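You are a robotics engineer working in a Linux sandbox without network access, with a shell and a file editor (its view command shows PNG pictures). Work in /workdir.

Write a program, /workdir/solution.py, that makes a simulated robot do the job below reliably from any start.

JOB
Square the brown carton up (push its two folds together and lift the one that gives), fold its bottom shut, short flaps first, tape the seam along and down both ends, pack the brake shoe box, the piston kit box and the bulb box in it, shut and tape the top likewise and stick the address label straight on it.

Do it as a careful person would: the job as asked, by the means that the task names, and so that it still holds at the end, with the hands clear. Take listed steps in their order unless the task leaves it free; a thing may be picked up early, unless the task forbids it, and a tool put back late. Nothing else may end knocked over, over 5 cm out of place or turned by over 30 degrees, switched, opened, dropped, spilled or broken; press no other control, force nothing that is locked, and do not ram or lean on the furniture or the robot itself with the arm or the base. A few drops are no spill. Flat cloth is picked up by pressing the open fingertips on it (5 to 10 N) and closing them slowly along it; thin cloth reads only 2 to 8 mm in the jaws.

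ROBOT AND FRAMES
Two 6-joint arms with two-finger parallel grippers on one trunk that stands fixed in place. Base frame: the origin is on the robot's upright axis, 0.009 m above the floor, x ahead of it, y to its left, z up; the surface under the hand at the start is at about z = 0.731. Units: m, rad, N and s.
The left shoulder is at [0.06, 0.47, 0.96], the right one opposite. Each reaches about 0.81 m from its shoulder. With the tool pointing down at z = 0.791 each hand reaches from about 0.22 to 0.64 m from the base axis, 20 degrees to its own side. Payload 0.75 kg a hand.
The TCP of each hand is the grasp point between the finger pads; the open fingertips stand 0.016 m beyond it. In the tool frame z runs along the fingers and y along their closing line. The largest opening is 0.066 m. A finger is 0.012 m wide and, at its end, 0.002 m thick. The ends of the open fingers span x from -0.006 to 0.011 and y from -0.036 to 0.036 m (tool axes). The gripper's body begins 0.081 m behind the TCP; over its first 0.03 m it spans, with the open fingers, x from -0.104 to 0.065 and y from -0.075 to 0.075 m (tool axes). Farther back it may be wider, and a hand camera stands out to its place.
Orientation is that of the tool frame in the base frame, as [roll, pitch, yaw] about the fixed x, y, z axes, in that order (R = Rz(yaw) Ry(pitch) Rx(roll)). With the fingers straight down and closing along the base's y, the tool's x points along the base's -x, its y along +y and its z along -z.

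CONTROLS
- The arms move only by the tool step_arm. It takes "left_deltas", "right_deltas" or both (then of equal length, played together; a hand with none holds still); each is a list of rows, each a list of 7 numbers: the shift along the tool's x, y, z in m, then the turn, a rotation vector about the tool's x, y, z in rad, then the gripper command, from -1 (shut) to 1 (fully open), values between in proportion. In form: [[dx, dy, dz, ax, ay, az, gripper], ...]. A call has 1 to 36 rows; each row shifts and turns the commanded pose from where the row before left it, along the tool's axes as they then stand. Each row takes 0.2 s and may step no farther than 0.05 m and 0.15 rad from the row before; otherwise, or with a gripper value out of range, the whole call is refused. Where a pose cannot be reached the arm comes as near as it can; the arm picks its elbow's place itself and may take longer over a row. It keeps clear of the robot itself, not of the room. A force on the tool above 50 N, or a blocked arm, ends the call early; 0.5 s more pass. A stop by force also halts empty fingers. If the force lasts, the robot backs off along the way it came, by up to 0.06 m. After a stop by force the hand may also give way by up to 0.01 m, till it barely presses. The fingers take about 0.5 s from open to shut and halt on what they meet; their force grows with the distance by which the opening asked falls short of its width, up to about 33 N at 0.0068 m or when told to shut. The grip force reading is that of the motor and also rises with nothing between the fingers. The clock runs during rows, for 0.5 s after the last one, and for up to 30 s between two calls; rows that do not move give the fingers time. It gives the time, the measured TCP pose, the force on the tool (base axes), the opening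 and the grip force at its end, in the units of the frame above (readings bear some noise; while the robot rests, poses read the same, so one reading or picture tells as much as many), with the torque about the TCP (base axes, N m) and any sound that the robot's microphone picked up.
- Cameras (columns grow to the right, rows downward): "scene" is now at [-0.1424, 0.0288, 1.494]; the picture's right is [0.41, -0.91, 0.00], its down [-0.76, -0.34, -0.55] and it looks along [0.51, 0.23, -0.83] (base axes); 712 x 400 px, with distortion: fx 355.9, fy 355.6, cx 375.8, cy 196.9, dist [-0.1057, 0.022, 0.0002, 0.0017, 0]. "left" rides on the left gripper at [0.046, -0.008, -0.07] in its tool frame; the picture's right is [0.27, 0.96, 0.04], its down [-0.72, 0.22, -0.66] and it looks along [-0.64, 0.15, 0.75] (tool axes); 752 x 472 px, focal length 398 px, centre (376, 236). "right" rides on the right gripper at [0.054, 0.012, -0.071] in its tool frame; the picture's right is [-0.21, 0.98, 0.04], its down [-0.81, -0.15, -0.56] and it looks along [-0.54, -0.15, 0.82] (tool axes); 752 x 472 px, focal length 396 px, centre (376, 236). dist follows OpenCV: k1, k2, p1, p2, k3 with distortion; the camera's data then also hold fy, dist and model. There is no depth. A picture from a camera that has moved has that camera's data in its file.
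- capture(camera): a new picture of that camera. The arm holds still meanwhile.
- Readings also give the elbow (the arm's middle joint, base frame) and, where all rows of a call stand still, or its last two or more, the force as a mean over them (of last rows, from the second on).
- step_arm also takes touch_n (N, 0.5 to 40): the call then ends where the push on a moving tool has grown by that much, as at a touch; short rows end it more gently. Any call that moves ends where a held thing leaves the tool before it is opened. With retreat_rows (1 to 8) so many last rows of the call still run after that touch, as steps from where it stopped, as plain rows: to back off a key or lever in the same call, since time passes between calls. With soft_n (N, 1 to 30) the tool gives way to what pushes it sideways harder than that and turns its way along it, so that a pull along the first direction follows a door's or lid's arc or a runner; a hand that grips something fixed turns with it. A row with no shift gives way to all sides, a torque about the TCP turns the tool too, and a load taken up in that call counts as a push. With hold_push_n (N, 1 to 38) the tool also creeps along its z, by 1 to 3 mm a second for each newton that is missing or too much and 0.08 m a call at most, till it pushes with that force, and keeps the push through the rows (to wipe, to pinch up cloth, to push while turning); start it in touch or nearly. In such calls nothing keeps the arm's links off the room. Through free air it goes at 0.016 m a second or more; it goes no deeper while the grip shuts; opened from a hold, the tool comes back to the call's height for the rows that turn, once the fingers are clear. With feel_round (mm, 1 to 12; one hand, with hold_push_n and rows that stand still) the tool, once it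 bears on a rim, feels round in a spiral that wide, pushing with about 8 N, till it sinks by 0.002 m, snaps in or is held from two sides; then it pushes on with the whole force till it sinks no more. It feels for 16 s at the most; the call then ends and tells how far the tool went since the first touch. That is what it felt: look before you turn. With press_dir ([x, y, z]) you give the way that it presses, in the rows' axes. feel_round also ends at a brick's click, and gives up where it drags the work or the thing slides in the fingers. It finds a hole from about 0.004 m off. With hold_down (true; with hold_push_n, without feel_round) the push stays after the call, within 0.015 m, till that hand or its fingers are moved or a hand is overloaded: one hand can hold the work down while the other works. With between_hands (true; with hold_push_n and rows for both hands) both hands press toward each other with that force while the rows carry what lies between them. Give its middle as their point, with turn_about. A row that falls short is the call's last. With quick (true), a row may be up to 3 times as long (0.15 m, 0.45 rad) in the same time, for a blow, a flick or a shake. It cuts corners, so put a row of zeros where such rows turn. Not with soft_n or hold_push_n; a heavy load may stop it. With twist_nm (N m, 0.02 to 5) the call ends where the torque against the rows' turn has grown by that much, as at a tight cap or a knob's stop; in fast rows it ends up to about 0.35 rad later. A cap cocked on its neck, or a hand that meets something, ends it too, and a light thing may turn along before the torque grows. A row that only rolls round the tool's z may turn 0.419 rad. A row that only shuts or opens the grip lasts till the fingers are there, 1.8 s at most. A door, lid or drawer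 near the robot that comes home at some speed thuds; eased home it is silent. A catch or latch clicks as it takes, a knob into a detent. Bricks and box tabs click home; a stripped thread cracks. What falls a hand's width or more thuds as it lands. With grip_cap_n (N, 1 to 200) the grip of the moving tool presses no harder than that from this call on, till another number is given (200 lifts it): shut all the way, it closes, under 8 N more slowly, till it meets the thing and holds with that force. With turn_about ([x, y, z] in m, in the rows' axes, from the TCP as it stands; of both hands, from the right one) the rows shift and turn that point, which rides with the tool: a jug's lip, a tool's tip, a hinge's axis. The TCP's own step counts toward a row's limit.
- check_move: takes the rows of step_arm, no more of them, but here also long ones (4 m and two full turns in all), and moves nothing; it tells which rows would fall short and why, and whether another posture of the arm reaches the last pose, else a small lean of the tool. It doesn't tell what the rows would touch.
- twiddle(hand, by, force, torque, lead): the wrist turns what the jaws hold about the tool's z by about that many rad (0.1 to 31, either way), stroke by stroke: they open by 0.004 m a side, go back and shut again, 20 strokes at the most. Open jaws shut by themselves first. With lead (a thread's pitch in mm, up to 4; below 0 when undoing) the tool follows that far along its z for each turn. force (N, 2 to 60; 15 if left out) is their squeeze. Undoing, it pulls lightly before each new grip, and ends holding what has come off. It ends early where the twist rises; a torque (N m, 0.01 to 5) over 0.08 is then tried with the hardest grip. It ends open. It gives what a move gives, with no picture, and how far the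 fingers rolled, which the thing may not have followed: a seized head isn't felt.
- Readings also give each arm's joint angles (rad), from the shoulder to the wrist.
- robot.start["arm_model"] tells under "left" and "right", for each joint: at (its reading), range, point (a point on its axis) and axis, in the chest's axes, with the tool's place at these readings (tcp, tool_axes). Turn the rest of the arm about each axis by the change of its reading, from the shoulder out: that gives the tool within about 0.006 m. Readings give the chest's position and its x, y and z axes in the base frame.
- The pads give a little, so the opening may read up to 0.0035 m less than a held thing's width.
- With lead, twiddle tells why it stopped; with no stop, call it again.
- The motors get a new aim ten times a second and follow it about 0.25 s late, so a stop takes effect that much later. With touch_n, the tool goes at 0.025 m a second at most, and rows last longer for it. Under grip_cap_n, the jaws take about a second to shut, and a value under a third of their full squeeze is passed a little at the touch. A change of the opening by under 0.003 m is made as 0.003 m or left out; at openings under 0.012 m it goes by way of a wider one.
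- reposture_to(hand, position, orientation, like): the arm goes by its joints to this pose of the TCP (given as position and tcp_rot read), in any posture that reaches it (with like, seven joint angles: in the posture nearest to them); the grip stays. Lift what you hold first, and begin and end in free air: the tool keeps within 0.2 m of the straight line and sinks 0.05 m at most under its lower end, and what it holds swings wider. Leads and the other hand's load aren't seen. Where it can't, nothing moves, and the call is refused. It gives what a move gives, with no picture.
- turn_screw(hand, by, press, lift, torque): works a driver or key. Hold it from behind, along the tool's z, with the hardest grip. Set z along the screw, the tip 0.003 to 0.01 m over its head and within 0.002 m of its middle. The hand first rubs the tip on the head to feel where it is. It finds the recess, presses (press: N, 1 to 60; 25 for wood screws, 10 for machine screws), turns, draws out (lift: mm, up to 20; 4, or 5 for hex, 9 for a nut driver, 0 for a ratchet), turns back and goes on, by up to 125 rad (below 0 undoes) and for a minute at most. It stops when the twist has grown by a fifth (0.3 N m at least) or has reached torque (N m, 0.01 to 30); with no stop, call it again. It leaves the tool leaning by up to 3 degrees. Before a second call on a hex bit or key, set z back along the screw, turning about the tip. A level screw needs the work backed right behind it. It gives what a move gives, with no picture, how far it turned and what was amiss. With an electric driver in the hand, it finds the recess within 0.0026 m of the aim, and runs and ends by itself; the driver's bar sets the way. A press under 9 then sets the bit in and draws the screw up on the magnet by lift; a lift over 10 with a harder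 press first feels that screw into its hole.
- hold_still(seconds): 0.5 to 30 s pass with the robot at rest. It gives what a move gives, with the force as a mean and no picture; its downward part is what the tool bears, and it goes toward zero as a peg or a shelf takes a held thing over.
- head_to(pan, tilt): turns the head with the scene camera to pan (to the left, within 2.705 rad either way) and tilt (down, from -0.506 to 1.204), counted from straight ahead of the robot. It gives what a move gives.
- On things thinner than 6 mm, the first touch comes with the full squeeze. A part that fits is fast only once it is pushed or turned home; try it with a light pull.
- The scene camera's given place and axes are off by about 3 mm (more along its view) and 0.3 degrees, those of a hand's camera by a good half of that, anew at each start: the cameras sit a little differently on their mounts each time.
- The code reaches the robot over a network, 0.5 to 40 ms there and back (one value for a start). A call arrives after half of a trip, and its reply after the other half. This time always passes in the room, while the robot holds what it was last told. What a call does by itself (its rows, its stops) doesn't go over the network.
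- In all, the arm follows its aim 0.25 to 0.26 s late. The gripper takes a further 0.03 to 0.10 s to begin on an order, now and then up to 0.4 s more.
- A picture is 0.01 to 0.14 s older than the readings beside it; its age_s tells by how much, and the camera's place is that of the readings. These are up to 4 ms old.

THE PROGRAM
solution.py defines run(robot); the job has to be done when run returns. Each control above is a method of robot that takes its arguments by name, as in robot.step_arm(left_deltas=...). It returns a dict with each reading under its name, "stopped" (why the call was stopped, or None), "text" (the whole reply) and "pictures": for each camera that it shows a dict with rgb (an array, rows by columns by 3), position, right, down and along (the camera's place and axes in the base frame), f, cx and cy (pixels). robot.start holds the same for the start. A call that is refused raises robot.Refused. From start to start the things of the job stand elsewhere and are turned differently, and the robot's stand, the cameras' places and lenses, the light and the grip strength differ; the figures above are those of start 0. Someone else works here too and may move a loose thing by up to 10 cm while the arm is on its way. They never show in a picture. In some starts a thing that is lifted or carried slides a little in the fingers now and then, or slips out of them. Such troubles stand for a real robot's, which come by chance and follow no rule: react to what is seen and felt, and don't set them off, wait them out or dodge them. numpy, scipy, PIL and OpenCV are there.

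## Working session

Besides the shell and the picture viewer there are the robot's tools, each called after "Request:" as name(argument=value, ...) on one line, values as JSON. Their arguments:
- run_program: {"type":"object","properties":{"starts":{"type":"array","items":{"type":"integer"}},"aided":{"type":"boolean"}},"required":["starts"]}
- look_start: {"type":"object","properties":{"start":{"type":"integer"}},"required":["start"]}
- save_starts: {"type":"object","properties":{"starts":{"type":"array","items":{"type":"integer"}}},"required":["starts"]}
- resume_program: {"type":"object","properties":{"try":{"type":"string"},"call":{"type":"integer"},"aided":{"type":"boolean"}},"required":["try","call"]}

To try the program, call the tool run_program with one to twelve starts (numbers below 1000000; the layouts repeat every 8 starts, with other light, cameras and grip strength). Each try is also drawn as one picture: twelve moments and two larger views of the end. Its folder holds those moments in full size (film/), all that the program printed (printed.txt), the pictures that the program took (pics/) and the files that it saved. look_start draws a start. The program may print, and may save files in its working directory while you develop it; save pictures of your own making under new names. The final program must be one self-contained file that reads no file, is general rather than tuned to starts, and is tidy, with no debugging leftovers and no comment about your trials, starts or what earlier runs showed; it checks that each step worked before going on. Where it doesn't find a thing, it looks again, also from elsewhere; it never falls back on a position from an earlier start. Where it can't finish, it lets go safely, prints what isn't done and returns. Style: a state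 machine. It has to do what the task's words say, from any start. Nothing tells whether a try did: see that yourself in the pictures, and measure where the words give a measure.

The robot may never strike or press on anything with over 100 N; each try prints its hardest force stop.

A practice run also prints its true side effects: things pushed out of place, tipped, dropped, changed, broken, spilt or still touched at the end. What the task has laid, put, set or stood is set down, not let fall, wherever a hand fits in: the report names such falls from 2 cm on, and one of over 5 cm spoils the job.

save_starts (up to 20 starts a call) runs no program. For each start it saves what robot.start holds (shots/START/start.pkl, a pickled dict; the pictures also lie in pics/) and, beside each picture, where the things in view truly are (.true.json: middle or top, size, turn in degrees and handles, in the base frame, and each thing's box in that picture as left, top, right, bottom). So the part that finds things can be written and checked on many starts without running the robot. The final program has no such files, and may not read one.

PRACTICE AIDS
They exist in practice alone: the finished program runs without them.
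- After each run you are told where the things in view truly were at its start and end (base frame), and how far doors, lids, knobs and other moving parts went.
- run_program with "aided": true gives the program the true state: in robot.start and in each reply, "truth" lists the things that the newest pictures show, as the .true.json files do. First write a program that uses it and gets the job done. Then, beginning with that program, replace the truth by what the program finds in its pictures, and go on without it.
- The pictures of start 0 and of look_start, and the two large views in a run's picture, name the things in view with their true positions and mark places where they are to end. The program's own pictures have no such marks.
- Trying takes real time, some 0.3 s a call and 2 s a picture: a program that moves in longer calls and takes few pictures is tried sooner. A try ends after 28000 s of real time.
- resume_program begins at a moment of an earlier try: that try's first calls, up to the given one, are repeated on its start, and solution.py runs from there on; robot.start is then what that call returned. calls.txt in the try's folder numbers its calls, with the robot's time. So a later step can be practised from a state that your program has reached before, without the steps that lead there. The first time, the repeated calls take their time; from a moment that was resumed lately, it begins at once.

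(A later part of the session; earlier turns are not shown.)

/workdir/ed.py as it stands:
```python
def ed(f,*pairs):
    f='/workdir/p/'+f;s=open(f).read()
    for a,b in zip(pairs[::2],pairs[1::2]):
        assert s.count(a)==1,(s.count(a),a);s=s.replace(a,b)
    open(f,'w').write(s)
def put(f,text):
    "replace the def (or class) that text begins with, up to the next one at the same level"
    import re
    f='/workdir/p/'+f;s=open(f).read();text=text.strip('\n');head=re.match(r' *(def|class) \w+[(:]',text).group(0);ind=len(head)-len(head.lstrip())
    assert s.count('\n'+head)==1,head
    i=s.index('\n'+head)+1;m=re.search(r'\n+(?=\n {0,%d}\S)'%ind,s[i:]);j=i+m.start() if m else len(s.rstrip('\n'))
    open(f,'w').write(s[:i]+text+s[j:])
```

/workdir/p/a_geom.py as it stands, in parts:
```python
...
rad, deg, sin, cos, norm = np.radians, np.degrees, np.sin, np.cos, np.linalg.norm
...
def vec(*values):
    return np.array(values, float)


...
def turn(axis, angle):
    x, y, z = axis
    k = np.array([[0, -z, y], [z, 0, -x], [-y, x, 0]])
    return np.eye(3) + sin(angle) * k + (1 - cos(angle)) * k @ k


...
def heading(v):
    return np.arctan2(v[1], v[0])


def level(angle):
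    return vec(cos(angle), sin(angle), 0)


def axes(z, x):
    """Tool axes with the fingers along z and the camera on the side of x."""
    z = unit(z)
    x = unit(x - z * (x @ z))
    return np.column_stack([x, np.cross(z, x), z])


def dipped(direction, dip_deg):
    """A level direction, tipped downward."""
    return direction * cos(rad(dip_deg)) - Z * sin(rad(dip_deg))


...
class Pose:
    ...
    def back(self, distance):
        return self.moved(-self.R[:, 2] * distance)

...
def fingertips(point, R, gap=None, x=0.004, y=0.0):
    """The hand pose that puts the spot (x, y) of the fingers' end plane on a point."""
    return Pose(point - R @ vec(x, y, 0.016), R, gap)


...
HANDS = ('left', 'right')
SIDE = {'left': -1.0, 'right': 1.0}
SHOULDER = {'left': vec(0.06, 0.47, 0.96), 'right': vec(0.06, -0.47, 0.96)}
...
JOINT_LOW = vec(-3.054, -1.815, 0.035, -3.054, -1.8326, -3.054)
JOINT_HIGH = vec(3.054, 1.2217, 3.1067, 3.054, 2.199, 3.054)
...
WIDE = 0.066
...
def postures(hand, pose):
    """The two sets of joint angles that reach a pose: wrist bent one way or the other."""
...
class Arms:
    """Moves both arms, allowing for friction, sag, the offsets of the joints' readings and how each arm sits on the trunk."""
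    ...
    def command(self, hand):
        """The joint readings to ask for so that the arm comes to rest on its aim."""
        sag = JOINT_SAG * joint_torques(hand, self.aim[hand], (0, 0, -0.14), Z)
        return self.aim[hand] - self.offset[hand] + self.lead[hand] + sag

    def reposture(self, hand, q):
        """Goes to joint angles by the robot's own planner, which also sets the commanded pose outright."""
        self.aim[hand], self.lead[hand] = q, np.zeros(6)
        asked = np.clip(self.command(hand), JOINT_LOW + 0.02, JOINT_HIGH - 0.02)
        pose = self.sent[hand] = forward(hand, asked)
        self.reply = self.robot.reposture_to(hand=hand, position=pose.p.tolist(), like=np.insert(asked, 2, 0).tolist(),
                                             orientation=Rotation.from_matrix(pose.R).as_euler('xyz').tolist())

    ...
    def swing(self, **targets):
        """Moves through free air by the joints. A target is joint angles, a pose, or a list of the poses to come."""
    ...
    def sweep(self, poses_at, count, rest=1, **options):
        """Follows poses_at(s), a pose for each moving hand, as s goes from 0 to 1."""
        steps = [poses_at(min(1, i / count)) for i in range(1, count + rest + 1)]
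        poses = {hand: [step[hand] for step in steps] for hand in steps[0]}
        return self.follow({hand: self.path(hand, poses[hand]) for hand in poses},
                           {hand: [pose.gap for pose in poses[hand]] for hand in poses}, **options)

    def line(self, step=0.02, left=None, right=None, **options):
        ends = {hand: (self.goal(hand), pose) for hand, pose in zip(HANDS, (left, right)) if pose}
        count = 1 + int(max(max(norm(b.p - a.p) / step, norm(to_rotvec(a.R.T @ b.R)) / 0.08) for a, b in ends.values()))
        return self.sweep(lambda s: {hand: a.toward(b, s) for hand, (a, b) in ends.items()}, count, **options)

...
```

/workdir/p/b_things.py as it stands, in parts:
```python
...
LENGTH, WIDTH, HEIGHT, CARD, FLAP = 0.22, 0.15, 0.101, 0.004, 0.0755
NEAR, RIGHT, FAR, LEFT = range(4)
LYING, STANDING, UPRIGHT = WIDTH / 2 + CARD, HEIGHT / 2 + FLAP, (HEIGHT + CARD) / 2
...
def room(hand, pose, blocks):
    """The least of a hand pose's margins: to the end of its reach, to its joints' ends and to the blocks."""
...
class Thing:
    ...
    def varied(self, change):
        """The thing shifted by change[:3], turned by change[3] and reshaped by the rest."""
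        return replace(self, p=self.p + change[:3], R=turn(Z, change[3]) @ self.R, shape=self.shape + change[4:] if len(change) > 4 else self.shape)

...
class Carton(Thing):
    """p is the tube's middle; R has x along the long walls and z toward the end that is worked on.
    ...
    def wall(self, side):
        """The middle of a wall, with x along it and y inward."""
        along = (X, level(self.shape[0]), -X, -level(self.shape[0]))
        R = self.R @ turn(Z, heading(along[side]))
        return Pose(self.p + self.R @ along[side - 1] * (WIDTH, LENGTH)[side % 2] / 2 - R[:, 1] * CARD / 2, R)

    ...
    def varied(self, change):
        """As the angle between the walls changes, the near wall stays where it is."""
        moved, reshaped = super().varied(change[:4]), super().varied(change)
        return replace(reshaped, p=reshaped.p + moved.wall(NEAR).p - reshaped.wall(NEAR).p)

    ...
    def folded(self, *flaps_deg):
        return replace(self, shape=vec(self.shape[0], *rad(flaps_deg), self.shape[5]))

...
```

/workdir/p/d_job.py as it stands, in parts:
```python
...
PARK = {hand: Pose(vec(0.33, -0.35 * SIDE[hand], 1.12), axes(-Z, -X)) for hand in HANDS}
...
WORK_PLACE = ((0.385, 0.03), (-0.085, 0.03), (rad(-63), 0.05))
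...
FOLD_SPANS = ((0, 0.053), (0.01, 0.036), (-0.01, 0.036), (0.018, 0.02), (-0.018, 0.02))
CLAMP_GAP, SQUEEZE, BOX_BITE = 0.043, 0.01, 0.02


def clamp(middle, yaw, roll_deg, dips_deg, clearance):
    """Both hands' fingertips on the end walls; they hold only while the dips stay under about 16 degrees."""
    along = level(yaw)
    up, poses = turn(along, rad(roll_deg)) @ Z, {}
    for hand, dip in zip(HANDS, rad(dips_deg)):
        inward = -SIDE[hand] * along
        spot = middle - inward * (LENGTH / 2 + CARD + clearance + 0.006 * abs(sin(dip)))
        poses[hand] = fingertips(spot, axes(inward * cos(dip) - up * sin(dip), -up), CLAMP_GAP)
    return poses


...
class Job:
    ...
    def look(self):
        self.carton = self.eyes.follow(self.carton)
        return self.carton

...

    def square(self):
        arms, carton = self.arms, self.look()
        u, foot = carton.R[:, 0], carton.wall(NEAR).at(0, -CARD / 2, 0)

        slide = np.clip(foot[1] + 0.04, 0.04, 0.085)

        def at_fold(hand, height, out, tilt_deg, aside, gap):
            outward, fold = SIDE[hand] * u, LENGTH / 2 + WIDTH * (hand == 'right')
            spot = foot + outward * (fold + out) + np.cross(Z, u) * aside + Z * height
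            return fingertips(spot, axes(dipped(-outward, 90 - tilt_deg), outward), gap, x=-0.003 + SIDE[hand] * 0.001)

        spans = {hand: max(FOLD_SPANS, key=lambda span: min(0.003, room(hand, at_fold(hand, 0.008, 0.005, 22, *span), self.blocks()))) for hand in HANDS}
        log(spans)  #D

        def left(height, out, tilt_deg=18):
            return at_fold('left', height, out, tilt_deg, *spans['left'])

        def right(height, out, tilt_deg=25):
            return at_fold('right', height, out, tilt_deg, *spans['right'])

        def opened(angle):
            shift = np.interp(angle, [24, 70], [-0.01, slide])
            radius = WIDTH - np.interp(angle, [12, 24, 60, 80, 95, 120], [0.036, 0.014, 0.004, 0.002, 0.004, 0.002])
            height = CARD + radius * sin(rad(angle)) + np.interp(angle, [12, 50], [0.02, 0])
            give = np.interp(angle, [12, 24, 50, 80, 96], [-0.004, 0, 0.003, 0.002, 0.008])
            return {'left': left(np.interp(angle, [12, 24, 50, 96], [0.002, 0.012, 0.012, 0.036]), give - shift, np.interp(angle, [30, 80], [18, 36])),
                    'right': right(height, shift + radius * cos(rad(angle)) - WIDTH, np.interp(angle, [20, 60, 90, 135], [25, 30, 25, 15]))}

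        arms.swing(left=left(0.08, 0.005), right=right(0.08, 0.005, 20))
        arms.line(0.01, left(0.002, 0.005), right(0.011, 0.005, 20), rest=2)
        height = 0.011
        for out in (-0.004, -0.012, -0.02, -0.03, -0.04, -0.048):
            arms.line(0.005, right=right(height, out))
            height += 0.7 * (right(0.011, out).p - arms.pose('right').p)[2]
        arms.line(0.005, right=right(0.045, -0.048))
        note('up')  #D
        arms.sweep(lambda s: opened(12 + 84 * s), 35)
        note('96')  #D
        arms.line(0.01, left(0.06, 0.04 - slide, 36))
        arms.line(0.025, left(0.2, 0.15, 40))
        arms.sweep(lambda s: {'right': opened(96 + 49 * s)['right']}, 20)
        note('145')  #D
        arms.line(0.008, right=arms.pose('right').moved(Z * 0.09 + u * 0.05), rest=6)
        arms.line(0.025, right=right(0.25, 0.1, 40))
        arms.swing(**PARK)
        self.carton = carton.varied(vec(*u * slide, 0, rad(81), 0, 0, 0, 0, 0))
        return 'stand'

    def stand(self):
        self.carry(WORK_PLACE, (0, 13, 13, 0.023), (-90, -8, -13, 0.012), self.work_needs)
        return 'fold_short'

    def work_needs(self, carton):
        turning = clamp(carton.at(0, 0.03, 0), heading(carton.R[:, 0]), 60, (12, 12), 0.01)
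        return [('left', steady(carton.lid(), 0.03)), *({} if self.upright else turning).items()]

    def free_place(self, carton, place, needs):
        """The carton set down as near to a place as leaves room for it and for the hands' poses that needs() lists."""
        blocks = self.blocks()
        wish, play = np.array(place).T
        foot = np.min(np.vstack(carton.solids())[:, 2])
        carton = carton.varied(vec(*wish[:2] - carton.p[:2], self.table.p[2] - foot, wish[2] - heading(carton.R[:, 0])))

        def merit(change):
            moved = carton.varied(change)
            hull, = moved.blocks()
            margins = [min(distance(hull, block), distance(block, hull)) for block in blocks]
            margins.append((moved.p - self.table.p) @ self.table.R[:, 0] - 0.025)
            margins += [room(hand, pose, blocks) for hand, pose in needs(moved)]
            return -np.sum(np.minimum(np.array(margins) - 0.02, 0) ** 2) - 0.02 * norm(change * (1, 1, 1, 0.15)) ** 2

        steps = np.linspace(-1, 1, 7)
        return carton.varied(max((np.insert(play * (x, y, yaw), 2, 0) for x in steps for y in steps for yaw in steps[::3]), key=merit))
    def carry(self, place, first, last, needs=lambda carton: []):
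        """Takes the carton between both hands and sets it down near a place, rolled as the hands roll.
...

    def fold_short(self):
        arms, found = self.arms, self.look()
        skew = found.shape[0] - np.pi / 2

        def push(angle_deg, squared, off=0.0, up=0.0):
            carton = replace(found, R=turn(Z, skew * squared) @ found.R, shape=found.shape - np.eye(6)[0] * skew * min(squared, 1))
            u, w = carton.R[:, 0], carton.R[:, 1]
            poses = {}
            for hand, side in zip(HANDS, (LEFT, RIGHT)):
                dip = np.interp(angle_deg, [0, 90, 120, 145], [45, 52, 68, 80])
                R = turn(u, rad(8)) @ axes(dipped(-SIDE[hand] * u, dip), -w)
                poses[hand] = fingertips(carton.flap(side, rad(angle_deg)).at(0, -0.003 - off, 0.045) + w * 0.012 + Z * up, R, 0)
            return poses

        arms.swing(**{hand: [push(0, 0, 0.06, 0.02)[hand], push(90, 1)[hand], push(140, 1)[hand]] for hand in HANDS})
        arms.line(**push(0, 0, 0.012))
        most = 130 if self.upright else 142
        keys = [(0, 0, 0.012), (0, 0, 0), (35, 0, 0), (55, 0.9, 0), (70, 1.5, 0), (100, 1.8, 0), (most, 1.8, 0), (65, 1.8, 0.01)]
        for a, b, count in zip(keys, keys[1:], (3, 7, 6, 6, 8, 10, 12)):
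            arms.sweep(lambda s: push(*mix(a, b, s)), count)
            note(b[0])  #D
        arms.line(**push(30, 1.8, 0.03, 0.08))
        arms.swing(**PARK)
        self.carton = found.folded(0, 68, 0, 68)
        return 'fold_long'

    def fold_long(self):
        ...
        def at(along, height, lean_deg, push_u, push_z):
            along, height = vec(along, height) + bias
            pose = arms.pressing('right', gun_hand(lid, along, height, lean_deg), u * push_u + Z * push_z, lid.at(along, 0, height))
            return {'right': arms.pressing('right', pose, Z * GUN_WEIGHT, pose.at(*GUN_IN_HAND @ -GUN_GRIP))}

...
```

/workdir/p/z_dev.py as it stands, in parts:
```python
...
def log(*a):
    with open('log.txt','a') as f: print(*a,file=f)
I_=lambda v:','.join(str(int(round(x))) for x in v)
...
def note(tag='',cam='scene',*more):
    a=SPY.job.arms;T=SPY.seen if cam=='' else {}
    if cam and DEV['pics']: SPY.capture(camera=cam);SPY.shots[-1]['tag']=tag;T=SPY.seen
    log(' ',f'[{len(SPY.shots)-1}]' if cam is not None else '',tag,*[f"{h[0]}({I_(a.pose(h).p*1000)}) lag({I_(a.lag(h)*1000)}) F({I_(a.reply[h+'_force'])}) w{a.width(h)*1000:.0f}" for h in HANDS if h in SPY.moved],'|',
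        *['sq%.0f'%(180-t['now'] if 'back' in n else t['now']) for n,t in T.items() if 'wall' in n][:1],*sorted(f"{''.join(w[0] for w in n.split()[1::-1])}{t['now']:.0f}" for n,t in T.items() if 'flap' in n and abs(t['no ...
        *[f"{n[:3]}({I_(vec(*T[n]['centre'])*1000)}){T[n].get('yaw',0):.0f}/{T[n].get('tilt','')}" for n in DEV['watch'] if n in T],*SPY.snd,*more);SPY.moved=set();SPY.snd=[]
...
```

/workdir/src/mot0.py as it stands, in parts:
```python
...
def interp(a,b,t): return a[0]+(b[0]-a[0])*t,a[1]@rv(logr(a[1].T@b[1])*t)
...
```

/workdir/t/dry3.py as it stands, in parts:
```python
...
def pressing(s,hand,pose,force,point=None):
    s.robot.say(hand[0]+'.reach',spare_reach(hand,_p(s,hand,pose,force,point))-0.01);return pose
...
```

```bash
cd /workdir
cat ed.py; cat t/dry3.py
```

```text
def ed(f,*pairs):
    f='/workdir/p/'+f;s=open(f).read()
    for a,b in zip(pairs[::2],pairs[1::2]):
        assert s.count(a)==1,(s.count(a),a);s=s.replace(a,b)
    open(f,'w').write(s)
def put(f,text):
    "replace the def (or class) that text begins with, up to the next one at the same level"
    import re
    f='/workdir/p/'+f;s=open(f).read();text=text.strip('\n');head=re.match(r' *(def|class) \w+[(:]',text).group(0);ind=len(head)-len(head.lstrip())
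    assert s.count('\n'+head)==1,head
    i=s.index('\n'+head)+1;m=re.search(r'\n+(?=\n {0,%d}\S)'%ind,s[i:]);j=i+m.start() if m else len(s.rstrip('\n'))
    open(f,'w').write(s[:i]+text+s[j:])
# offline dry run with collision check on the layouts. dry3.py [layouts] [-s state,..] [-t mm] [-v]
exec(open('/workdir/t/h.py').read())
import argparse;from scipy.spatial import ConvexHull,cKDTree
ap=argparse.ArgumentParser();ap.add_argument('L',nargs='?',default='01234567');ap.add_argument('-s');ap.add_argument('-t',type=float,default=10);ap.add_argument('-v',action='store_true');ap.add_argument('-x');ap.add_argument('-k',action='store_true');A=ap.parse_args()
m.note=lambda *a,**k:None;m.checkpoint=lambda j:None;m.log=lambda *a:None
if A.x: exec(A.x,m.__dict__)
def dense(V,step):
    out=[V]
    for a,b,c in V[ConvexHull(V).simplices]:
        n=int(max(norm(b-a),norm(c-a),norm(c-b))/step)+1;out.append([a+(b-a)*i/n+(c-a)*j/n for i in range(n+1) for j in range(n+1-i)])
    out=np.vstack(out);_,i=np.unique(np.round(out/step).astype(int),axis=0,return_index=True);return np.vstack([V,out[i]])
O=Pose(np.zeros(3),np.eye(3));HS=[dense(v,0.012) for v in hand_solids(O,0)];NAMES=['f','f','rail','cam','motor','wrist']
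def layout(n):
    T={t['name']:t for f in glob.glob(f'/workdir/shots/{n+8}/pics/*.true.json')+glob.glob(f'/workdir/shots/{n}/pics/*.true.json') for t in json.load(open(f))['things']}
    X_=json.load(open('/workdir/t/extra.json')).get(str(n),{});T={**T,**X_};T.setdefault('carton leaflet',dict(centre=[0.8,-0.13,0.86],yaw=-92));z=T['bulb box']['foot_top_z'][0]
    P=lambda k,h,d=0:(vec(*T[k]['centre'][:2],z+h),turn(Z,rad(T[k]['yaw']+d)))
    T['brown carton']['centre'][2]=z+0.002;lab=Label(*P('address label',FEEDER_HEIGHT,90));lf=Pose(*P('carton leaflet',0,90))
    return dict(carton=flat_truth(T),table=Pose(vec([.27,.22,.32,.22,.27,.32,.27,.27][n],0,z),lf.R),gun=Gun(*P('red tape gun',0.029)),label=lab,leaf=lf,
        boxes=[Box(*P(k,0),T[k]['size'][0]/BOXES[k][1][0],k) for k in BOXES])
class Mock:
    class Refused(Exception): pass
    def __init__(s,n):
        s.start=pickle.load(open(f'/workdir/shots/{n}/start.pkl','rb'));s.W=layout(n);s.q={h:np.delete(s.start[h+'_joint angles'],2) for h in HANDS};s.g={h:WIDE for h in HANDS};s.cmd={h:forward(h,s.q[h]) for h in HANDS};s.worst={};s.t=0;s.held={}
    def rep(s):
        if s.g['left']>0.01: s.held={}
        if s.t>1500: raise Trouble('loop')
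        r=dict(s.start,stopped=None,text='heard: rip');a=s.job.arms
        for h in HANDS: r[h+'_joint angles']=list(np.insert(a.aim[h],2,0));r[h+'_gripper_width']=s.width(h)
        return r
    def width(s,h):
        st=s.job.state
        return max(s.g[h],s.job.boxes[0].size[1] if h=='left' and st in('pick_box','place_box') else 0.022 if h=='right' and st in('take_gun','tape','put_gun') else 0.003 if st=='fold_long' else 0)
    def say(s,key,d):
        if d*1000<A.t:
            f=[x for x in traceback.extract_stack() if x.filename=='s' and hasattr(Job,x.name) and x.name!='run'][-1]
            key=(s.job.state+'^'*s.job.upright,key);s.worst[key]=min(s.worst.get(key,(9,)),(d,f.lineno-getattr(Job,f.name).__code__.co_firstlineno))
    def pts(s,h):
        P=forward(h,s.q[h]);g=s.width(h);out=[(n,P.p+(V+Y*g/2*k)@P.R.T) for n,V,k in zip(NAMES,HS,(-1,1,0,0,0,0))];st=s.job.state
        fa=arm_solids(h,s.q[h],g)[6];out.append(('arm',np.vstack([fa[::2]+(fa[1::2]-fa[::2])*t for t in np.linspace(0,0.92,12)])))
        if s.g[h]<0.001 and h=='right' and st in('take_gun','tape','put_gun'):
            G=Gun(P.at(*GUN_IN_HAND@-GUN_GRIP),P.R@GUN_IN_HAND);out+=[('GUN',np.vstack(G.solids())),('ROLLER',solid(G,GUN_ROLLER,(.025,.025,.058),DRUM))]
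        if s.g[h]<0.001 and h=='left' and st in('pick_box','place_box'):
            b=s.job.boxes[0];loc=s.held.setdefault(b.name,(dense(b.solids()[0],0.015)-P.p)@P.R);out.append(('BOX',P.p+loc@P.R.T))
        return out
    def check(s,hands):
        j=s.job;W=s.W;st=j.state;z=W['table'].p[2];c=j.carton or W['carton']
        if A.s and st not in A.s.split(',') or A.k: return
        P={h:s.pts(h) for h in HANDS};lf=W['leaf']
        obs=[('leaf',solid(Pose(lf.at(-0.096,0,0),lf.R@turn(Y,rad(36))),Z*0.163,(0.004,0.42,0.327))),('deck',solid(O,(-0.13,0,0.54),(0.6,1.2,0.6))),('table',solid(W['table'],(0.3,0,-0.1),(0.6,2,0.2))),('fence',solid(lf,(-0.3,0.73,0.1),(0.8,0.2,0.54)))]
        obs+=[('feeder',b) for b in W['label'].blocks()]+[(b.name[:3],b.solids()[0]) for b in (j.boxes[st in('pick_box','place_box','fetch_box'):] if j.table else W['boxes'])]
        if st not in('take_gun','tape','put_gun'): obs+=[('gun',b) for b in W['gun'].blocks()]
        carrying=[x.name for x in traceback.extract_stack()]
        if not('carry' in carrying and 'swing' not in carrying) and st!='square':
            cs=c.solids();obs+=[('wall',b) for b in cs[::3]]
            if 'swing' in carrying or 'box' in st: obs+=[('flap',b) for b in cs[1::3]]
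        for h in hands:
            al=np.vstack([v for n,v in P[h]])
            for on,B in obs:
                if distance(al,B)*1000<A.t:
                    for n,V in P[h]:
                        if on=='table' and (n in('GUN','ROLLER','BOX') or st=='square') or on=='wall' and n in('f','ROLLER','BOX') and 'swing' not in carrying: continue
                        s.say(f'{h[0]}.{n}-{on}',distance(V,B))
        L,R=P.values();tr=cKDTree(np.vstack([v for n,v in L]));own=np.concatenate([[n]*len(v) for n,v in L])
        for n,V in R:
            d,i=tr.query(V,distance_upper_bound=0.05)
            if d.min()<0.05: s.say(f'r.{n}-l.{own[i[d.argmin()]]}',d.min()-0.006)
    def step_arm(s,**k):
        hs=[h for h in HANDS if h+'_deltas' in k];N=len(k[hs[0]+'_deltas']);assert N<=36;s.t+=N*0.2+0.5
        for i in range(N):
            for h in hs:
                r=np.array(k[h+'_deltas'][i]);P=s.cmd[h];P=s.cmd[h]=Pose(P.at(*r[:3]),P.R@from_rotvec(r[3:6]));q=joint_path(h,s.q[h],[P])[0];assert abs(r[6])<=1
                if not A.s or s.job.state in A.s:
                    if s.t>6: s.say(h[0]+'.reach',spare_reach(h,P)-0.01)
                    s.say(h[0]+'.q%d'%(1+np.minimum(q-JOINT_LOW,JOINT_HIGH-q).argmin()),deg(joint_room(q))/1000);s.say(h[0]+'.jump',(0.45-np.abs(q-s.q[h]).max())/10)
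                s.q[h]=q;s.g[h]=0.033*(r[6]+1)
            if i%2==0 or i==N-1: s.check(hs)
        if A.v and (not A.s or s.job.state in A.s): print(s.job.state,*[f'{h[0]} {I_(deg(s.q[h]))}' for h in hs])
        return s.rep()
    def reposture_to(s,hand,like,**k):
        s.q[hand]=np.delete(like,2);s.cmd[hand]=forward(hand,s.q[hand]);return s.rep()
    def __getattr__(s,n): return lambda **k:s.rep()
Arms.command=lambda s,h:s.aim[h]
_p=Arms.pressing
def pressing(s,hand,pose,force,point=None):
    s.robot.say(hand[0]+'.reach',spare_reach(hand,_p(s,hand,pose,force,point))-0.01);return pose
Arms.pressing=pressing
class Ideal(Eyes):
    view=lambda s,*a:None
    follow=lambda s,t,*a,**k:t
    def find_carton(s,v): return s.robot.W['carton']
    def calibrate(s,v,c): s.robot.nv=len(v);return c,[1]
    def find_rest(s,v,c): return [s.robot.W[k] for k in('table','gun','label')]+[list(s.robot.W['boxes'])]
if os.path.exists('/workdir/t/ideal.py'): exec(open('/workdir/t/ideal.py').read())
m.Eyes=Ideal
def one(n):
    r=Mock(n);j=r.job=Job(r);out=[];places=[]
    try:
        while j.state!='done':
            st=j.state;j.state=getattr(j,st)()
            if st in('stand','tip_over','set_upright','shift'): places.append(f'({I_([*j.carton.p[:2]*1000,deg(heading(j.carton.R[:,0]))])})')
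            if st==A.s=='survey': break
    except Trouble as e: out.append(f'  {st}: {e} '+str([x.lineno-getattr(Job,x.name).__code__.co_firstlineno for x in traceback.extract_tb(e.__traceback__) if hasattr(Job,x.name)]))
    by={}
    for (st,k),(d,ln) in r.worst.items(): by.setdefault(st,[]).append(f'{k} {d*1000:.0f}@{ln}')
    return '\n'.join([f'L{n} t={r.t:.0f} views {r.nv} '+' '.join(places)]+[f'  {st}: '+', '.join(v) for st,v in by.items()]+out)
from multiprocessing import Pool
with Pool(2) as p:
    for o in p.imap(one,map(int,A.L)): print(o)
```

```bash
cd /workdir && PYTHONPATH=. python3 - <<'E'
from ed import *
put('d_job.py','''
    def square(self):
        """Pushes the folds together, lifts the right one and takes it well past upright, since the card springs back."""
        arms, carton, blocks = self.arms, self.look(), self.blocks()
        u, foot = carton.R[:, 0], carton.wall(NEAR).at(0, -CARD / 2, 0)

        def at_fold(hand, along, height, tilt_deg, aside, gap):
            outward = SIDE[hand] * u
            spot = foot + outward * LENGTH / 2 + u * along + np.cross(Z, u) * aside + Z * height
            return fingertips(spot, axes(dipped(-outward, 90 - tilt_deg), outward), gap, x=-0.004)

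        spans = {hand: max(FOLD_SPANS, key=lambda span: min(0.003, room(hand, at_fold(hand, along, 0.008, 22, *span), blocks)))
                 for hand, along in zip(HANDS, (-0.005, WIDTH + 0.005))}

        def left(angle_deg, slide, off=0.0, up=0.0):
            along, height = np.interp(angle_deg, [24, 70], [-0.005, slide]), np.interp(angle_deg, [14, 24, 50, 100], [0.003, 0.011, 0.012, 0.02])
            return at_fold('left', along - off, height + up, np.interp(angle_deg, [52, 102], [18, 57]), *spans['left'])

        def right(angle_deg, slide, off=0.0, up=0.0):
            along, height = WIDTH * level(rad(angle_deg))[:2] + 0.002 * level(rad(angle_deg / 2))[:2]
            along += np.interp(angle_deg, [24, 70], [-0.008, slide])
            tilt_deg = np.interp(angle_deg, [3, 15, 60, 90, 105, 135], [22, 25, 25, 10, 0, -12])
            return at_fold('right', along + off, CARD + height + up, tilt_deg, *spans['right'])

        slide = max(np.arange(0.06, 0.151, 0.01), key=lambda slide: min(0.005, room('left', left(102, slide, 0.012), blocks), room('right', right(135, slide), [])))
        log(spans, slide)  #D

        def opened(angle_deg, share=1.0, hands=HANDS, behind=0.0):
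            angle = rad(angle_deg)
            push = share * np.interp(angle_deg, [12, 24, 50], [20, 10, 7])
            force = -u * (push * cos(angle) + 1.5 * sin(angle)) - Z * push * sin(angle)
            poses = {'left': (left(angle_deg, slide), -u * (force @ u)), 'right': (right(angle_deg, slide - behind), force)}
            return {hand: arms.pressing(hand, *poses[hand]) for hand in hands}

        arms.swing(left=left(0, 0, 0, 0.08), right=right(2.7, 0, 0.011, 0.07))
        arms.line(0.01, left(0, 0), right(2.7, 0, 0.011), rest=2)
        up = 0
        for off in (0.007, 0.003, -0.002):
            up += 0.7 * (right(2.7, 0).p - arms.pose('right').p)[2]
            arms.line(0.005, right=right(2.7, 0, off, up))
        arms.sweep(lambda s: opened(2.7, s), 10)
        arms.sweep(lambda s: opened(2.7 + 12.3 * s), 7)
        note('up')  #D
        arms.sweep(lambda s: opened(15 + 57 * s), 28)
        note('72')  #D
        behind = (left(72, slide).p - arms.pose('left').p) @ u
        arms.sweep(lambda s: opened(72 + 30 * s, behind=behind * s), 14)
        note('102', 'scene', behind)  #D
        arms.line(0.004, left(102, slide, 0.012))
        note('off')  #D
        arms.line(0.01, left(102, slide, 0.045, 0.06))
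        arms.line(0.025, left(80, slide, 0.2, 0.2))
        note('gone')  #D
        arms.sweep(lambda s: opened(102 + 34 * s, hands=['right'], behind=behind), 16)
        note('136')  #D
        arms.sweep(lambda s: {'right': right(136 - 30 * s, slide - behind, 0, 0.035 * s)}, 14, rest=4)
        arms.line(0.025, right=right(60, slide, 0, 0.12))
        arms.swing(**PARK)
        self.carton = carton.varied(vec(*u * slide, 0, rad(81), 0, 0, 0, 0, 0))
        return 'stand'
''')
put('d_job.py','''
    def stand(self):
        self.carry(WORK_PLACE, (0, 13, 13, 0.033), (-90, -8, -13, 0.012), self.work_needs)
        return 'true_up'

    def true_up(self):
        """Squeezes the ends square, as the short flaps jam in a tube that is a few degrees out."""
        arms, carton = self.arms, self.look()

        def hands(clearance, up=0.0):
            return clamp(carton.at(0, 0, 0.01 + up), heading(carton.R[:, 0]), 0, (10, 10), clearance, WIDE)

        arms.swing(**hands(0.04, 0.1))
        arms.line(**hands(0.015))
        arms.line(0.003, **hands(0))
        arms.line(0.003, **{hand: arms.pressing(hand, pose, -SIDE[hand] * carton.R[:, 0] * 8) for hand, pose in hands(0).items()}, rest=3)
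        note('true')  #D
        arms.line(0.003, **hands(0))
        arms.line(0.005, **hands(0.02))
        arms.line(**hands(0.04, 0.1))
        arms.swing(**PARK)
        self.carton = replace(carton, shape=vec(np.pi / 2, *carton.shape[1:]))
        return 'fold_short'
''')
put('d_job.py','''
    def fold_short(self):
        arms, carton = self.arms, self.look()
        u, w = carton.R[:, 0], carton.R[:, 1]

        def push(angle_deg, off=0.0, up=0.0):
            dip_deg, poses = np.interp(angle_deg, [0, 50, 90, 145], [10, 45, 62, 80]), {}
            for hand, side in zip(HANDS, (LEFT, RIGHT)):
                flap, R = carton.flap(side, rad(angle_deg)), turn(u, rad(8)) @ axes(dipped(-SIDE[hand] * u, dip_deg), -w)
                pose = fingertips(flap.at(0, -CARD / 2 - off, 0.045) + w * 0.012 + Z * up, R, 0)
                poses[hand] = arms.pressing(hand, pose, flap.R[:, 1] * (0 if off else 3))
            return poses

        arms.swing(**{hand: [push(0, 0.05, 0.02)[hand], push(90)[hand], push(140)[hand]] for hand in HANDS})
        arms.line(**push(0, 0.01))
        arms.line(0.004, **push(0))
        most = 130 if self.upright else 142
        for a, b in ((0, 35), (35, 65), (65, 100), (100, most)):
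            arms.sweep(lambda s: push(a + (b - a) * s), 9)
            note(b)  #D
        arms.sweep(lambda s: push(most - (most - 65) * s, 0.01 * s), 12)
        arms.line(**push(45, 0.03, 0.08))
        arms.swing(**PARK)
        self.carton = carton.folded(0, 68, 0, 68)
        return 'fold_long'
''')
ed('d_job.py','def clamp(middle, yaw, roll_deg, dips_deg, clearance):','def clamp(middle, yaw, roll_deg, dips_deg, clearance, gap=0.043):','-up), CLAMP_GAP)','-up), gap)','CLAMP_GAP, SQUEEZE, BOX_BITE = 0.043, 0.01, 0.02','SQUEEZE, BOX_BITE = 0.01, 0.02')
E
export OPENBLAS_NUM_THREADS=1; time python3 -u t/dry3.py -s square,stand,true_up,fold_short
```

```text
L0 t=844 views 18 (385,-85,-63) (413,-80,-75) (317,-40,-80) (385,-85,-66)
  square: r.f-gun 3@34, l.q2 3@42, r.cam-gun 10@38, l.reach 5@42, l.cam-bul 4@49
  fold_short^: l.jump -90@17
L1 t=858 views 20 (355,-55,-66) (363,-53,-86) (350,-40,-100) (355,-55,-66)
  square: r.cam-gun 10@38, l.jump -2@50, l.q6 -2@47, r.reach 4@52
  stand: r.rail-gun 7@25
  fold_short: l.jump -152@17
  tape: r.reach 1@46
  fold_short^: l.jump 6@17
  tape^: r.reach 9@46
L2 t=851 views 18 (385,-85,-63) (380,-80,-86) (367,-40,-90) (385,-85,-66)
  square: r.f-gun -1@34, r.cam-gun 10@38, l.cam-bra 5@49
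  fold_short^: l.jump -99@17
L3 t=857 views 20 (375,-65,-66) (397,-53,-86) (367,-40,-90) (375,-65,-66)
  square: r.reach 4@52
  fold_short: l.jump -182@17
  fold_short^: l.jump -138@17
L4 t=516 views 16 (385,-85,-63) (380,-80,-86) (317,-60,-80)
  square: r.f-gun -4@34, r.cam-gun 10@38, l.cam-bra 1@49
  pick_box: the left hand cannot reach [0.547 0.054 0.802] [15]
L5 t=880 views 18 (385,-85,-63) (397,-80,-75) (367,-40,-80) (385,-85,-63)
  square: l.f-pis 6@34, l.q2 8@45, l.rail-pis 6@47
  fold_short^: l.jump -92@17
L6 t=79 views 16 
  square: l.reach -10@42, l.q2 2@34, r.cam-gun 10@34
  square: the left hand cannot reach [ 0.474 -0.018  0.761] [42]
L7 t=841 views 16 (395,-105,-60) (380,-80,-86) (300,-80,-90) (385,-85,-66)
  square: l.reach -9@42, l.q2 -7@42, r.f-gun 7@34, l.rail-bra 8@45, l.cam-pis -1@49
  stand: l.q2 9@19
  fold_short: l.jump -60@17, l.q4 4@17
  fold_short^: l.jump -99@17
real	0m20.064s
user	0m35.359s
sys	0m0.115s
```

```bash
cd /workdir && PYTHONPATH=. python3 - <<'E'
from ed import *
ed('d_job.py','np.interp(angle_deg, [24, 70], [-0.005, slide])','np.interp(angle_deg, [24, 78], [-0.005, slide])','np.interp(angle_deg, [24, 70], [-0.008, slide])','np.interp(angle_deg, [24, 78], [-0.008, slide])',
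'np.interp(angle_deg, [52, 102], [18, 57])','np.interp(angle_deg, [24, 65, 102], [18, 33, 57])','np.interp(angle_deg, [3, 15, 60, 90, 105, 135], [22, 25, 25, 10, 0, -12])','np.interp(angle_deg, [60, 90, 105, 135], [25, 10, 0, -12]) - np.interp(off, [0, 0.011], [0, 5])',
'opened(15 + 57 * s), 28','opened(15 + 65 * s), 30',"note('72')","note('80')",'left(72, slide)','left(80, slide)','opened(72 + 30 * s, behind=behind * s), 14','opened(80 + 22 * s, behind=behind * s), 12','0.045, 0.06))','0.03, 0.06))')
E
cat > t/f3.py <<'E'
from h import *
for name,z in (('standing',0.735+STANDING),('upright',0.735+UPRIGHT)):
  for x,y,yaw in ((385,-85,-63),(355,-55,-66),(395,-105,-60)):
    c=Carton(vec(x/1000,y/1000,z),turn(Z,rad(yaw)),rad([90,0,0,0,0,0]));u,w=c.R[:,0],c.R[:,1]
    for hand,side in zip(HANDS[:1],(LEFT,RIGHT)):
        o=[]
        for a,dip in ((0,10),(0,20),(0,30),(0,40),(30,30),(30,40),(50,45),(90,62)):
            f=c.flap(side,rad(a));p=fingertips(f.at(0,0,.045)+w*.012,turn(u,rad(8))@axes(dipped(-SIDE[hand]*u,dip),-w))
            q=postures(hand,p)[0];o.append(f'{dip}:({deg(q[4]*cos(q[3])):.0f},{deg(q[4]*sin(q[3])):.0f})')
        print(name,x,hand,*o)
E
cd t; python3 f3.py; cd ..;  export OPENBLAS_NUM_THREADS=1; python3 -u t/dry3.py -s square
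```

```text
standing 385 left 10:(-43,8) 20:(-26,5) 30:(-9,2) 40:(8,-1) 30:(-8,1) 40:(9,-1) 45:(17,-2) 62:(42,-6)
standing 355 left 10:(-46,13) 20:(-28,9) 30:(-11,5) 40:(6,2) 30:(-11,5) 40:(6,2) 45:(13,-0) 62:(37,-4)
standing 395 left 10:(-41,1) 20:(-24,-1) 30:(-7,-4) 40:(10,-5) 30:(-6,-4) 40:(11,-5) 45:(19,-6) 62:(45,-8)
upright 385 left 10:(-56,8) 20:(-39,5) 30:(-22,2) 40:(-5,-1) 30:(-20,1) 40:(-3,-1) 45:(5,-2) 62:(31,-6)
upright 355 left 10:(-60,15) 20:(-43,10) 30:(-26,5) 40:(-8,2) 30:(-25,5) 40:(-7,2) 45:(1,-0) 62:(25,-4)
upright 395 left 10:(-54,1) 20:(-37,-2) 30:(-19,-4) 40:(-2,-5) 30:(-18,-4) 40:(-1,-5) 45:(8,-6) 62:(34,-8)
L0 t=844 views 18 (385,-85,-63) (413,-80,-75) (317,-40,-80) (385,-85,-66)
  square: r.f-gun 2@38, l.q2 4@45, r.cam-gun 4@38, l.cam-bul 4@49
L1 t=858 views 20 (355,-55,-66) (363,-53,-86) (350,-40,-100) (355,-55,-66)
  square: r.cam-gun 4@38, l.q6 -2@47, l.jump -1@50, r.reach 4@52
  tape: r.reach 1@46
  tape^: r.reach 9@46
L2 t=851 views 18 (385,-85,-63) (380,-80,-86) (367,-40,-90) (385,-85,-66)
  square: r.f-gun -1@34, r.cam-gun 4@38, l.cam-bra 6@49
L3 t=857 views 20 (375,-65,-66) (397,-53,-86) (367,-40,-90) (375,-65,-66)
  square: r.reach 4@52
L4 t=515 views 16 (385,-85,-63) (380,-80,-86) (317,-60,-80)
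  square: r.f-gun -3@34, r.cam-gun 4@38, l.cam-bra 3@49
  pick_box: the left hand cannot reach [0.547 0.054 0.802] [15]
L5 t=880 views 18 (385,-85,-63) (397,-80,-75) (367,-40,-80) (385,-85,-63)
  square: l.f-pis 6@34, l.q2 8@45, l.rail-pis 6@47
L6 t=855 views 16 (385,-85,-63) (380,-107,-86) (333,-40,-80) (385,-85,-66)
  square: l.reach 2@33, l.q2 -1@45, r.cam-gun 4@39, l.cam-bra 2@49, l.cam-bul 1@49
L7 t=840 views 16 (395,-105,-60) (380,-80,-86) (300,-80,-90) (385,-85,-66)
  square: l.reach 7@33, l.q2 1@45, r.f-gun 8@38, l.rail-bra 8@45, l.cam-pis 1@49
```

```bash
cd /workdir && PYTHONPATH=. python3 - <<'E'
from ed import *
ed('d_job.py','np.interp(angle_deg, [24, 65, 102], [18, 33, 57])','np.interp(angle_deg, [18, 40, 65, 102], [18, 30, 37, 57])','[0.003, 0.011, 0.012, 0.02]','[0.003, 0.011, 0.018, 0.022]',
"arms.swing(left=left(0, 0, 0, 0.08),","arms.swing(left=[left(0, 0, 0, 0.08), left(102, slide)],","left(80, slide, 0.2, 0.2)","left(40, slide, 0.17, 0.2)",
"""            dip_deg, poses = np.interp(angle_deg, [0, 50, 90, 145], [10, 45, 62, 80]), {}
            for hand, side in zip(HANDS, (LEFT, RIGHT)):
                flap, R = carton.flap(side, rad(angle_deg)), turn(u, rad(8)) @ axes(dipped(-SIDE[hand] * u, dip_deg), -w)
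""","""            dip_deg, lean = np.interp(angle_deg, [0, 50, 90, 145], [8, 45, 62, 80]), rad(np.interp(angle_deg, [60, 120], [0, 10]))
            poses = {}
            for hand, side, inward in (('left', LEFT, wrist_bent), ('right', RIGHT, -u)):
                flap, R = carton.flap(side, rad(angle_deg)), turn(u, lean) @ axes(dipped(inward, dip_deg), -w)
""","""
        def push(angle_deg, off=0.0, up=0.0):""","""        wrist_bent = level(heading(carton.wall(LEFT).p - SHOULDER['left']) - rad(13))

        def push(angle_deg, off=0.0, up=0.0):""","(b - a) * s), 9)","(b - a) * s), 11)")
E
export OPENBLAS_NUM_THREADS=1; python3 -u t/dry3.py -s square,fold_short -t 6| grep -v '^L.*t=8\|tape'; ./mk2 -stop take_gun
```

```text
  square: r.f-gun 2@38, r.cam-gun 4@38, l.q2 4@45, l.cam-bul 4@49
  square: r.cam-gun 4@38, l.q6 -2@47, l.jump -12@50, r.reach 4@52
  square: r.f-gun -1@34, r.cam-gun 4@38
  square: r.reach 4@52
L4 t=516 views 16 (385,-85,-63) (380,-80,-86) (317,-60,-80)
  square: r.f-gun -3@34, r.cam-gun 4@38, l.cam-bra 3@49
  pick_box: the left hand cannot reach [0.547 0.054 0.802] [15]
  square: l.f-pis 6@34
  fold_short: l.q6 1@19, l.jump -581@19, l.q4 -5@19
  fold_short^: l.q6 -4@19, l.jump -581@19, l.q4 -5@19
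  square: l.reach 2@33, l.q2 -0@45, r.cam-gun 4@39, l.cam-bul 1@49, l.cam-bra 2@49
  fold_short^: l.q6 -2@19, l.jump -581@19, l.q4 -5@19
  square: l.q2 0@45
```

```bash
cd /workdir && cat > t/ideal.py <<'E'
if os.environ.get('Q'):
    _f=Arms.follow
    def follow(s,paths,*a,**k):
        h=os.environ['Q']
        if h in paths and s.robot.job.state in A.s: print(s.robot.job.state,*[I_(deg(q[3:])) for q in list(paths[h])[::-3][::-1]])
        return _f(s,paths,*a,**k)
    Arms.follow=follow
E
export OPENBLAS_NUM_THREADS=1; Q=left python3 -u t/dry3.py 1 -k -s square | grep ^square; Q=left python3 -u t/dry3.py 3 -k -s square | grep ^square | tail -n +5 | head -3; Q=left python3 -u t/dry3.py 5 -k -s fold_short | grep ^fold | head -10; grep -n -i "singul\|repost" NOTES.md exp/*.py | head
```

```text
square 0,96,21 2,84,14 3,71,6 5,58,-1 6,46,-9 8,33,-16 8,28,-20
square 9,24,-21 12,19,-23 16,15,-27 17,13,-29
square 17,13,-29 17,13,-29 17,13,-29 17,13,-29
square 17,13,-29 17,13,-29 17,13,-29
square 17,14,-28 28,10,-40 52,7,-64 93,6,-105 119,8,-130 128,9,-140 136,11,-148 142,13,-153 149,16,-160 154,21,-166 157,25,-168
square 158,27,-169 160,32,-172 161,37,-174 162,42,-175 163,46,-176
square 162,47,-176 162,48,-177
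square 161,46,-175 159,42,-173 157,39,-171
square 146,27,-161 79,15,-95 28,34,-46 19,50,-39
square 17,56,-31 13,66,-19 9,76,-6 5,86,6 2,96,19 0,100,24
square 26,34,-73 32,33,-80 39,33,-86 46,32,-92 51,32,-96 54,32,-98 58,32,-100 61,32,-102 67,32,-107 74,33,-113 79,34,-117
square 81,35,-120 87,37,-126 92,39,-132 97,41,-136 99,43,-139
square 99,44,-140 99,44,-141
fold_short -4,86,33 -9,64,45 -14,43,58 -19,21,71 -22,11,77
fold_short -29,-18,94 -31,-27,100 -33,-36,105 -35,-45,111 -36,-49,113
fold_short -35,-49,112 -33,-49,111
fold_short -33,-49,111 -33,-48,111
fold_short -40,-37,120 -53,-26,135 -78,-19,161 -102,-18,-174
fold_short -131,-21,-145 -148,-26,-127 -155,-30,-120 -160,-33,-115
fold_short -167,-38,-108 -173,-43,-103 -178,-47,-99 180,-50,-97
fold_short 176,-54,-94 173,-58,-92 172,-63,-91 172,-66,-91
fold_short 172,-63,-91 174,-56,-93 -179,-50,-98 -170,-41,-106 -161,-34,-114
fold_short -159,-34,-116 -155,-35,-119 -153,-36,-121
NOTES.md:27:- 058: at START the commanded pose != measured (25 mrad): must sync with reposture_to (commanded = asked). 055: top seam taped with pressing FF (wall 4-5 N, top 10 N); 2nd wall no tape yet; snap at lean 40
```

```bash
cd /workdir && PYTHONPATH=. python3 - <<'E'
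from ed import *
ed('d_job.py',"""            dip_deg, lean = np.interp(angle_deg, [0, 50, 90, 145], [8, 45, 62, 80]), rad(np.interp(angle_deg, [60, 120], [0, 10]))
            poses = {}
""","""            dip_deg, poses = np.interp(angle_deg, [0, 50, 90, 145], [8, 45, 62, 80]), {}
""","turn(u, lean) @ axes(dipped(inward","turn(u, rad(9)) @ axes(dipped(inward","SHOULDER['left']) - rad(13))","SHOULDER['left']) + rad(5))")
ed('a_geom.py',"        return self.aim[hand] - self.offset[hand] + self.lead[hand] + sag","        return np.clip(self.aim[hand] - self.offset[hand] + self.lead[hand] + sag, JOINT_LOW + 0.02, JOINT_HIGH - 0.02)","np.clip(self.command(hand), JOINT_LOW + 0.02, JOINT_HIGH - 0.02)","self.command(hand)")
E
export OPENBLAS_NUM_THREADS=1; python3 -u t/dry3.py -s fold_short -t 10| grep -v '^L.*t=8\|tape\|square'; ./mk2 -stop take_gun
```

```text
  fold_short: l.q4 6@18
  fold_short^: l.q4 9@18
  fold_short: l.q4 7@18
  fold_short: l.q4 6@18
  fold_short^: l.q4 9@18
  fold_short: l.q4 7@18
L4 t=521 views 16 (385,-85,-63) (380,-80,-86) (317,-60,-80)
  fold_short: l.q4 6@18
  pick_box: the left hand cannot reach [0.547 0.054 0.802] [15]
  fold_short: l.q4 6@18
  fold_short^: l.q4 9@18
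  fold_short: l.q4 6@18
  fold_short^: l.q4 9@18
  fold_short: l.q4 6@18
  fold_short^: l.q4 9@18
```

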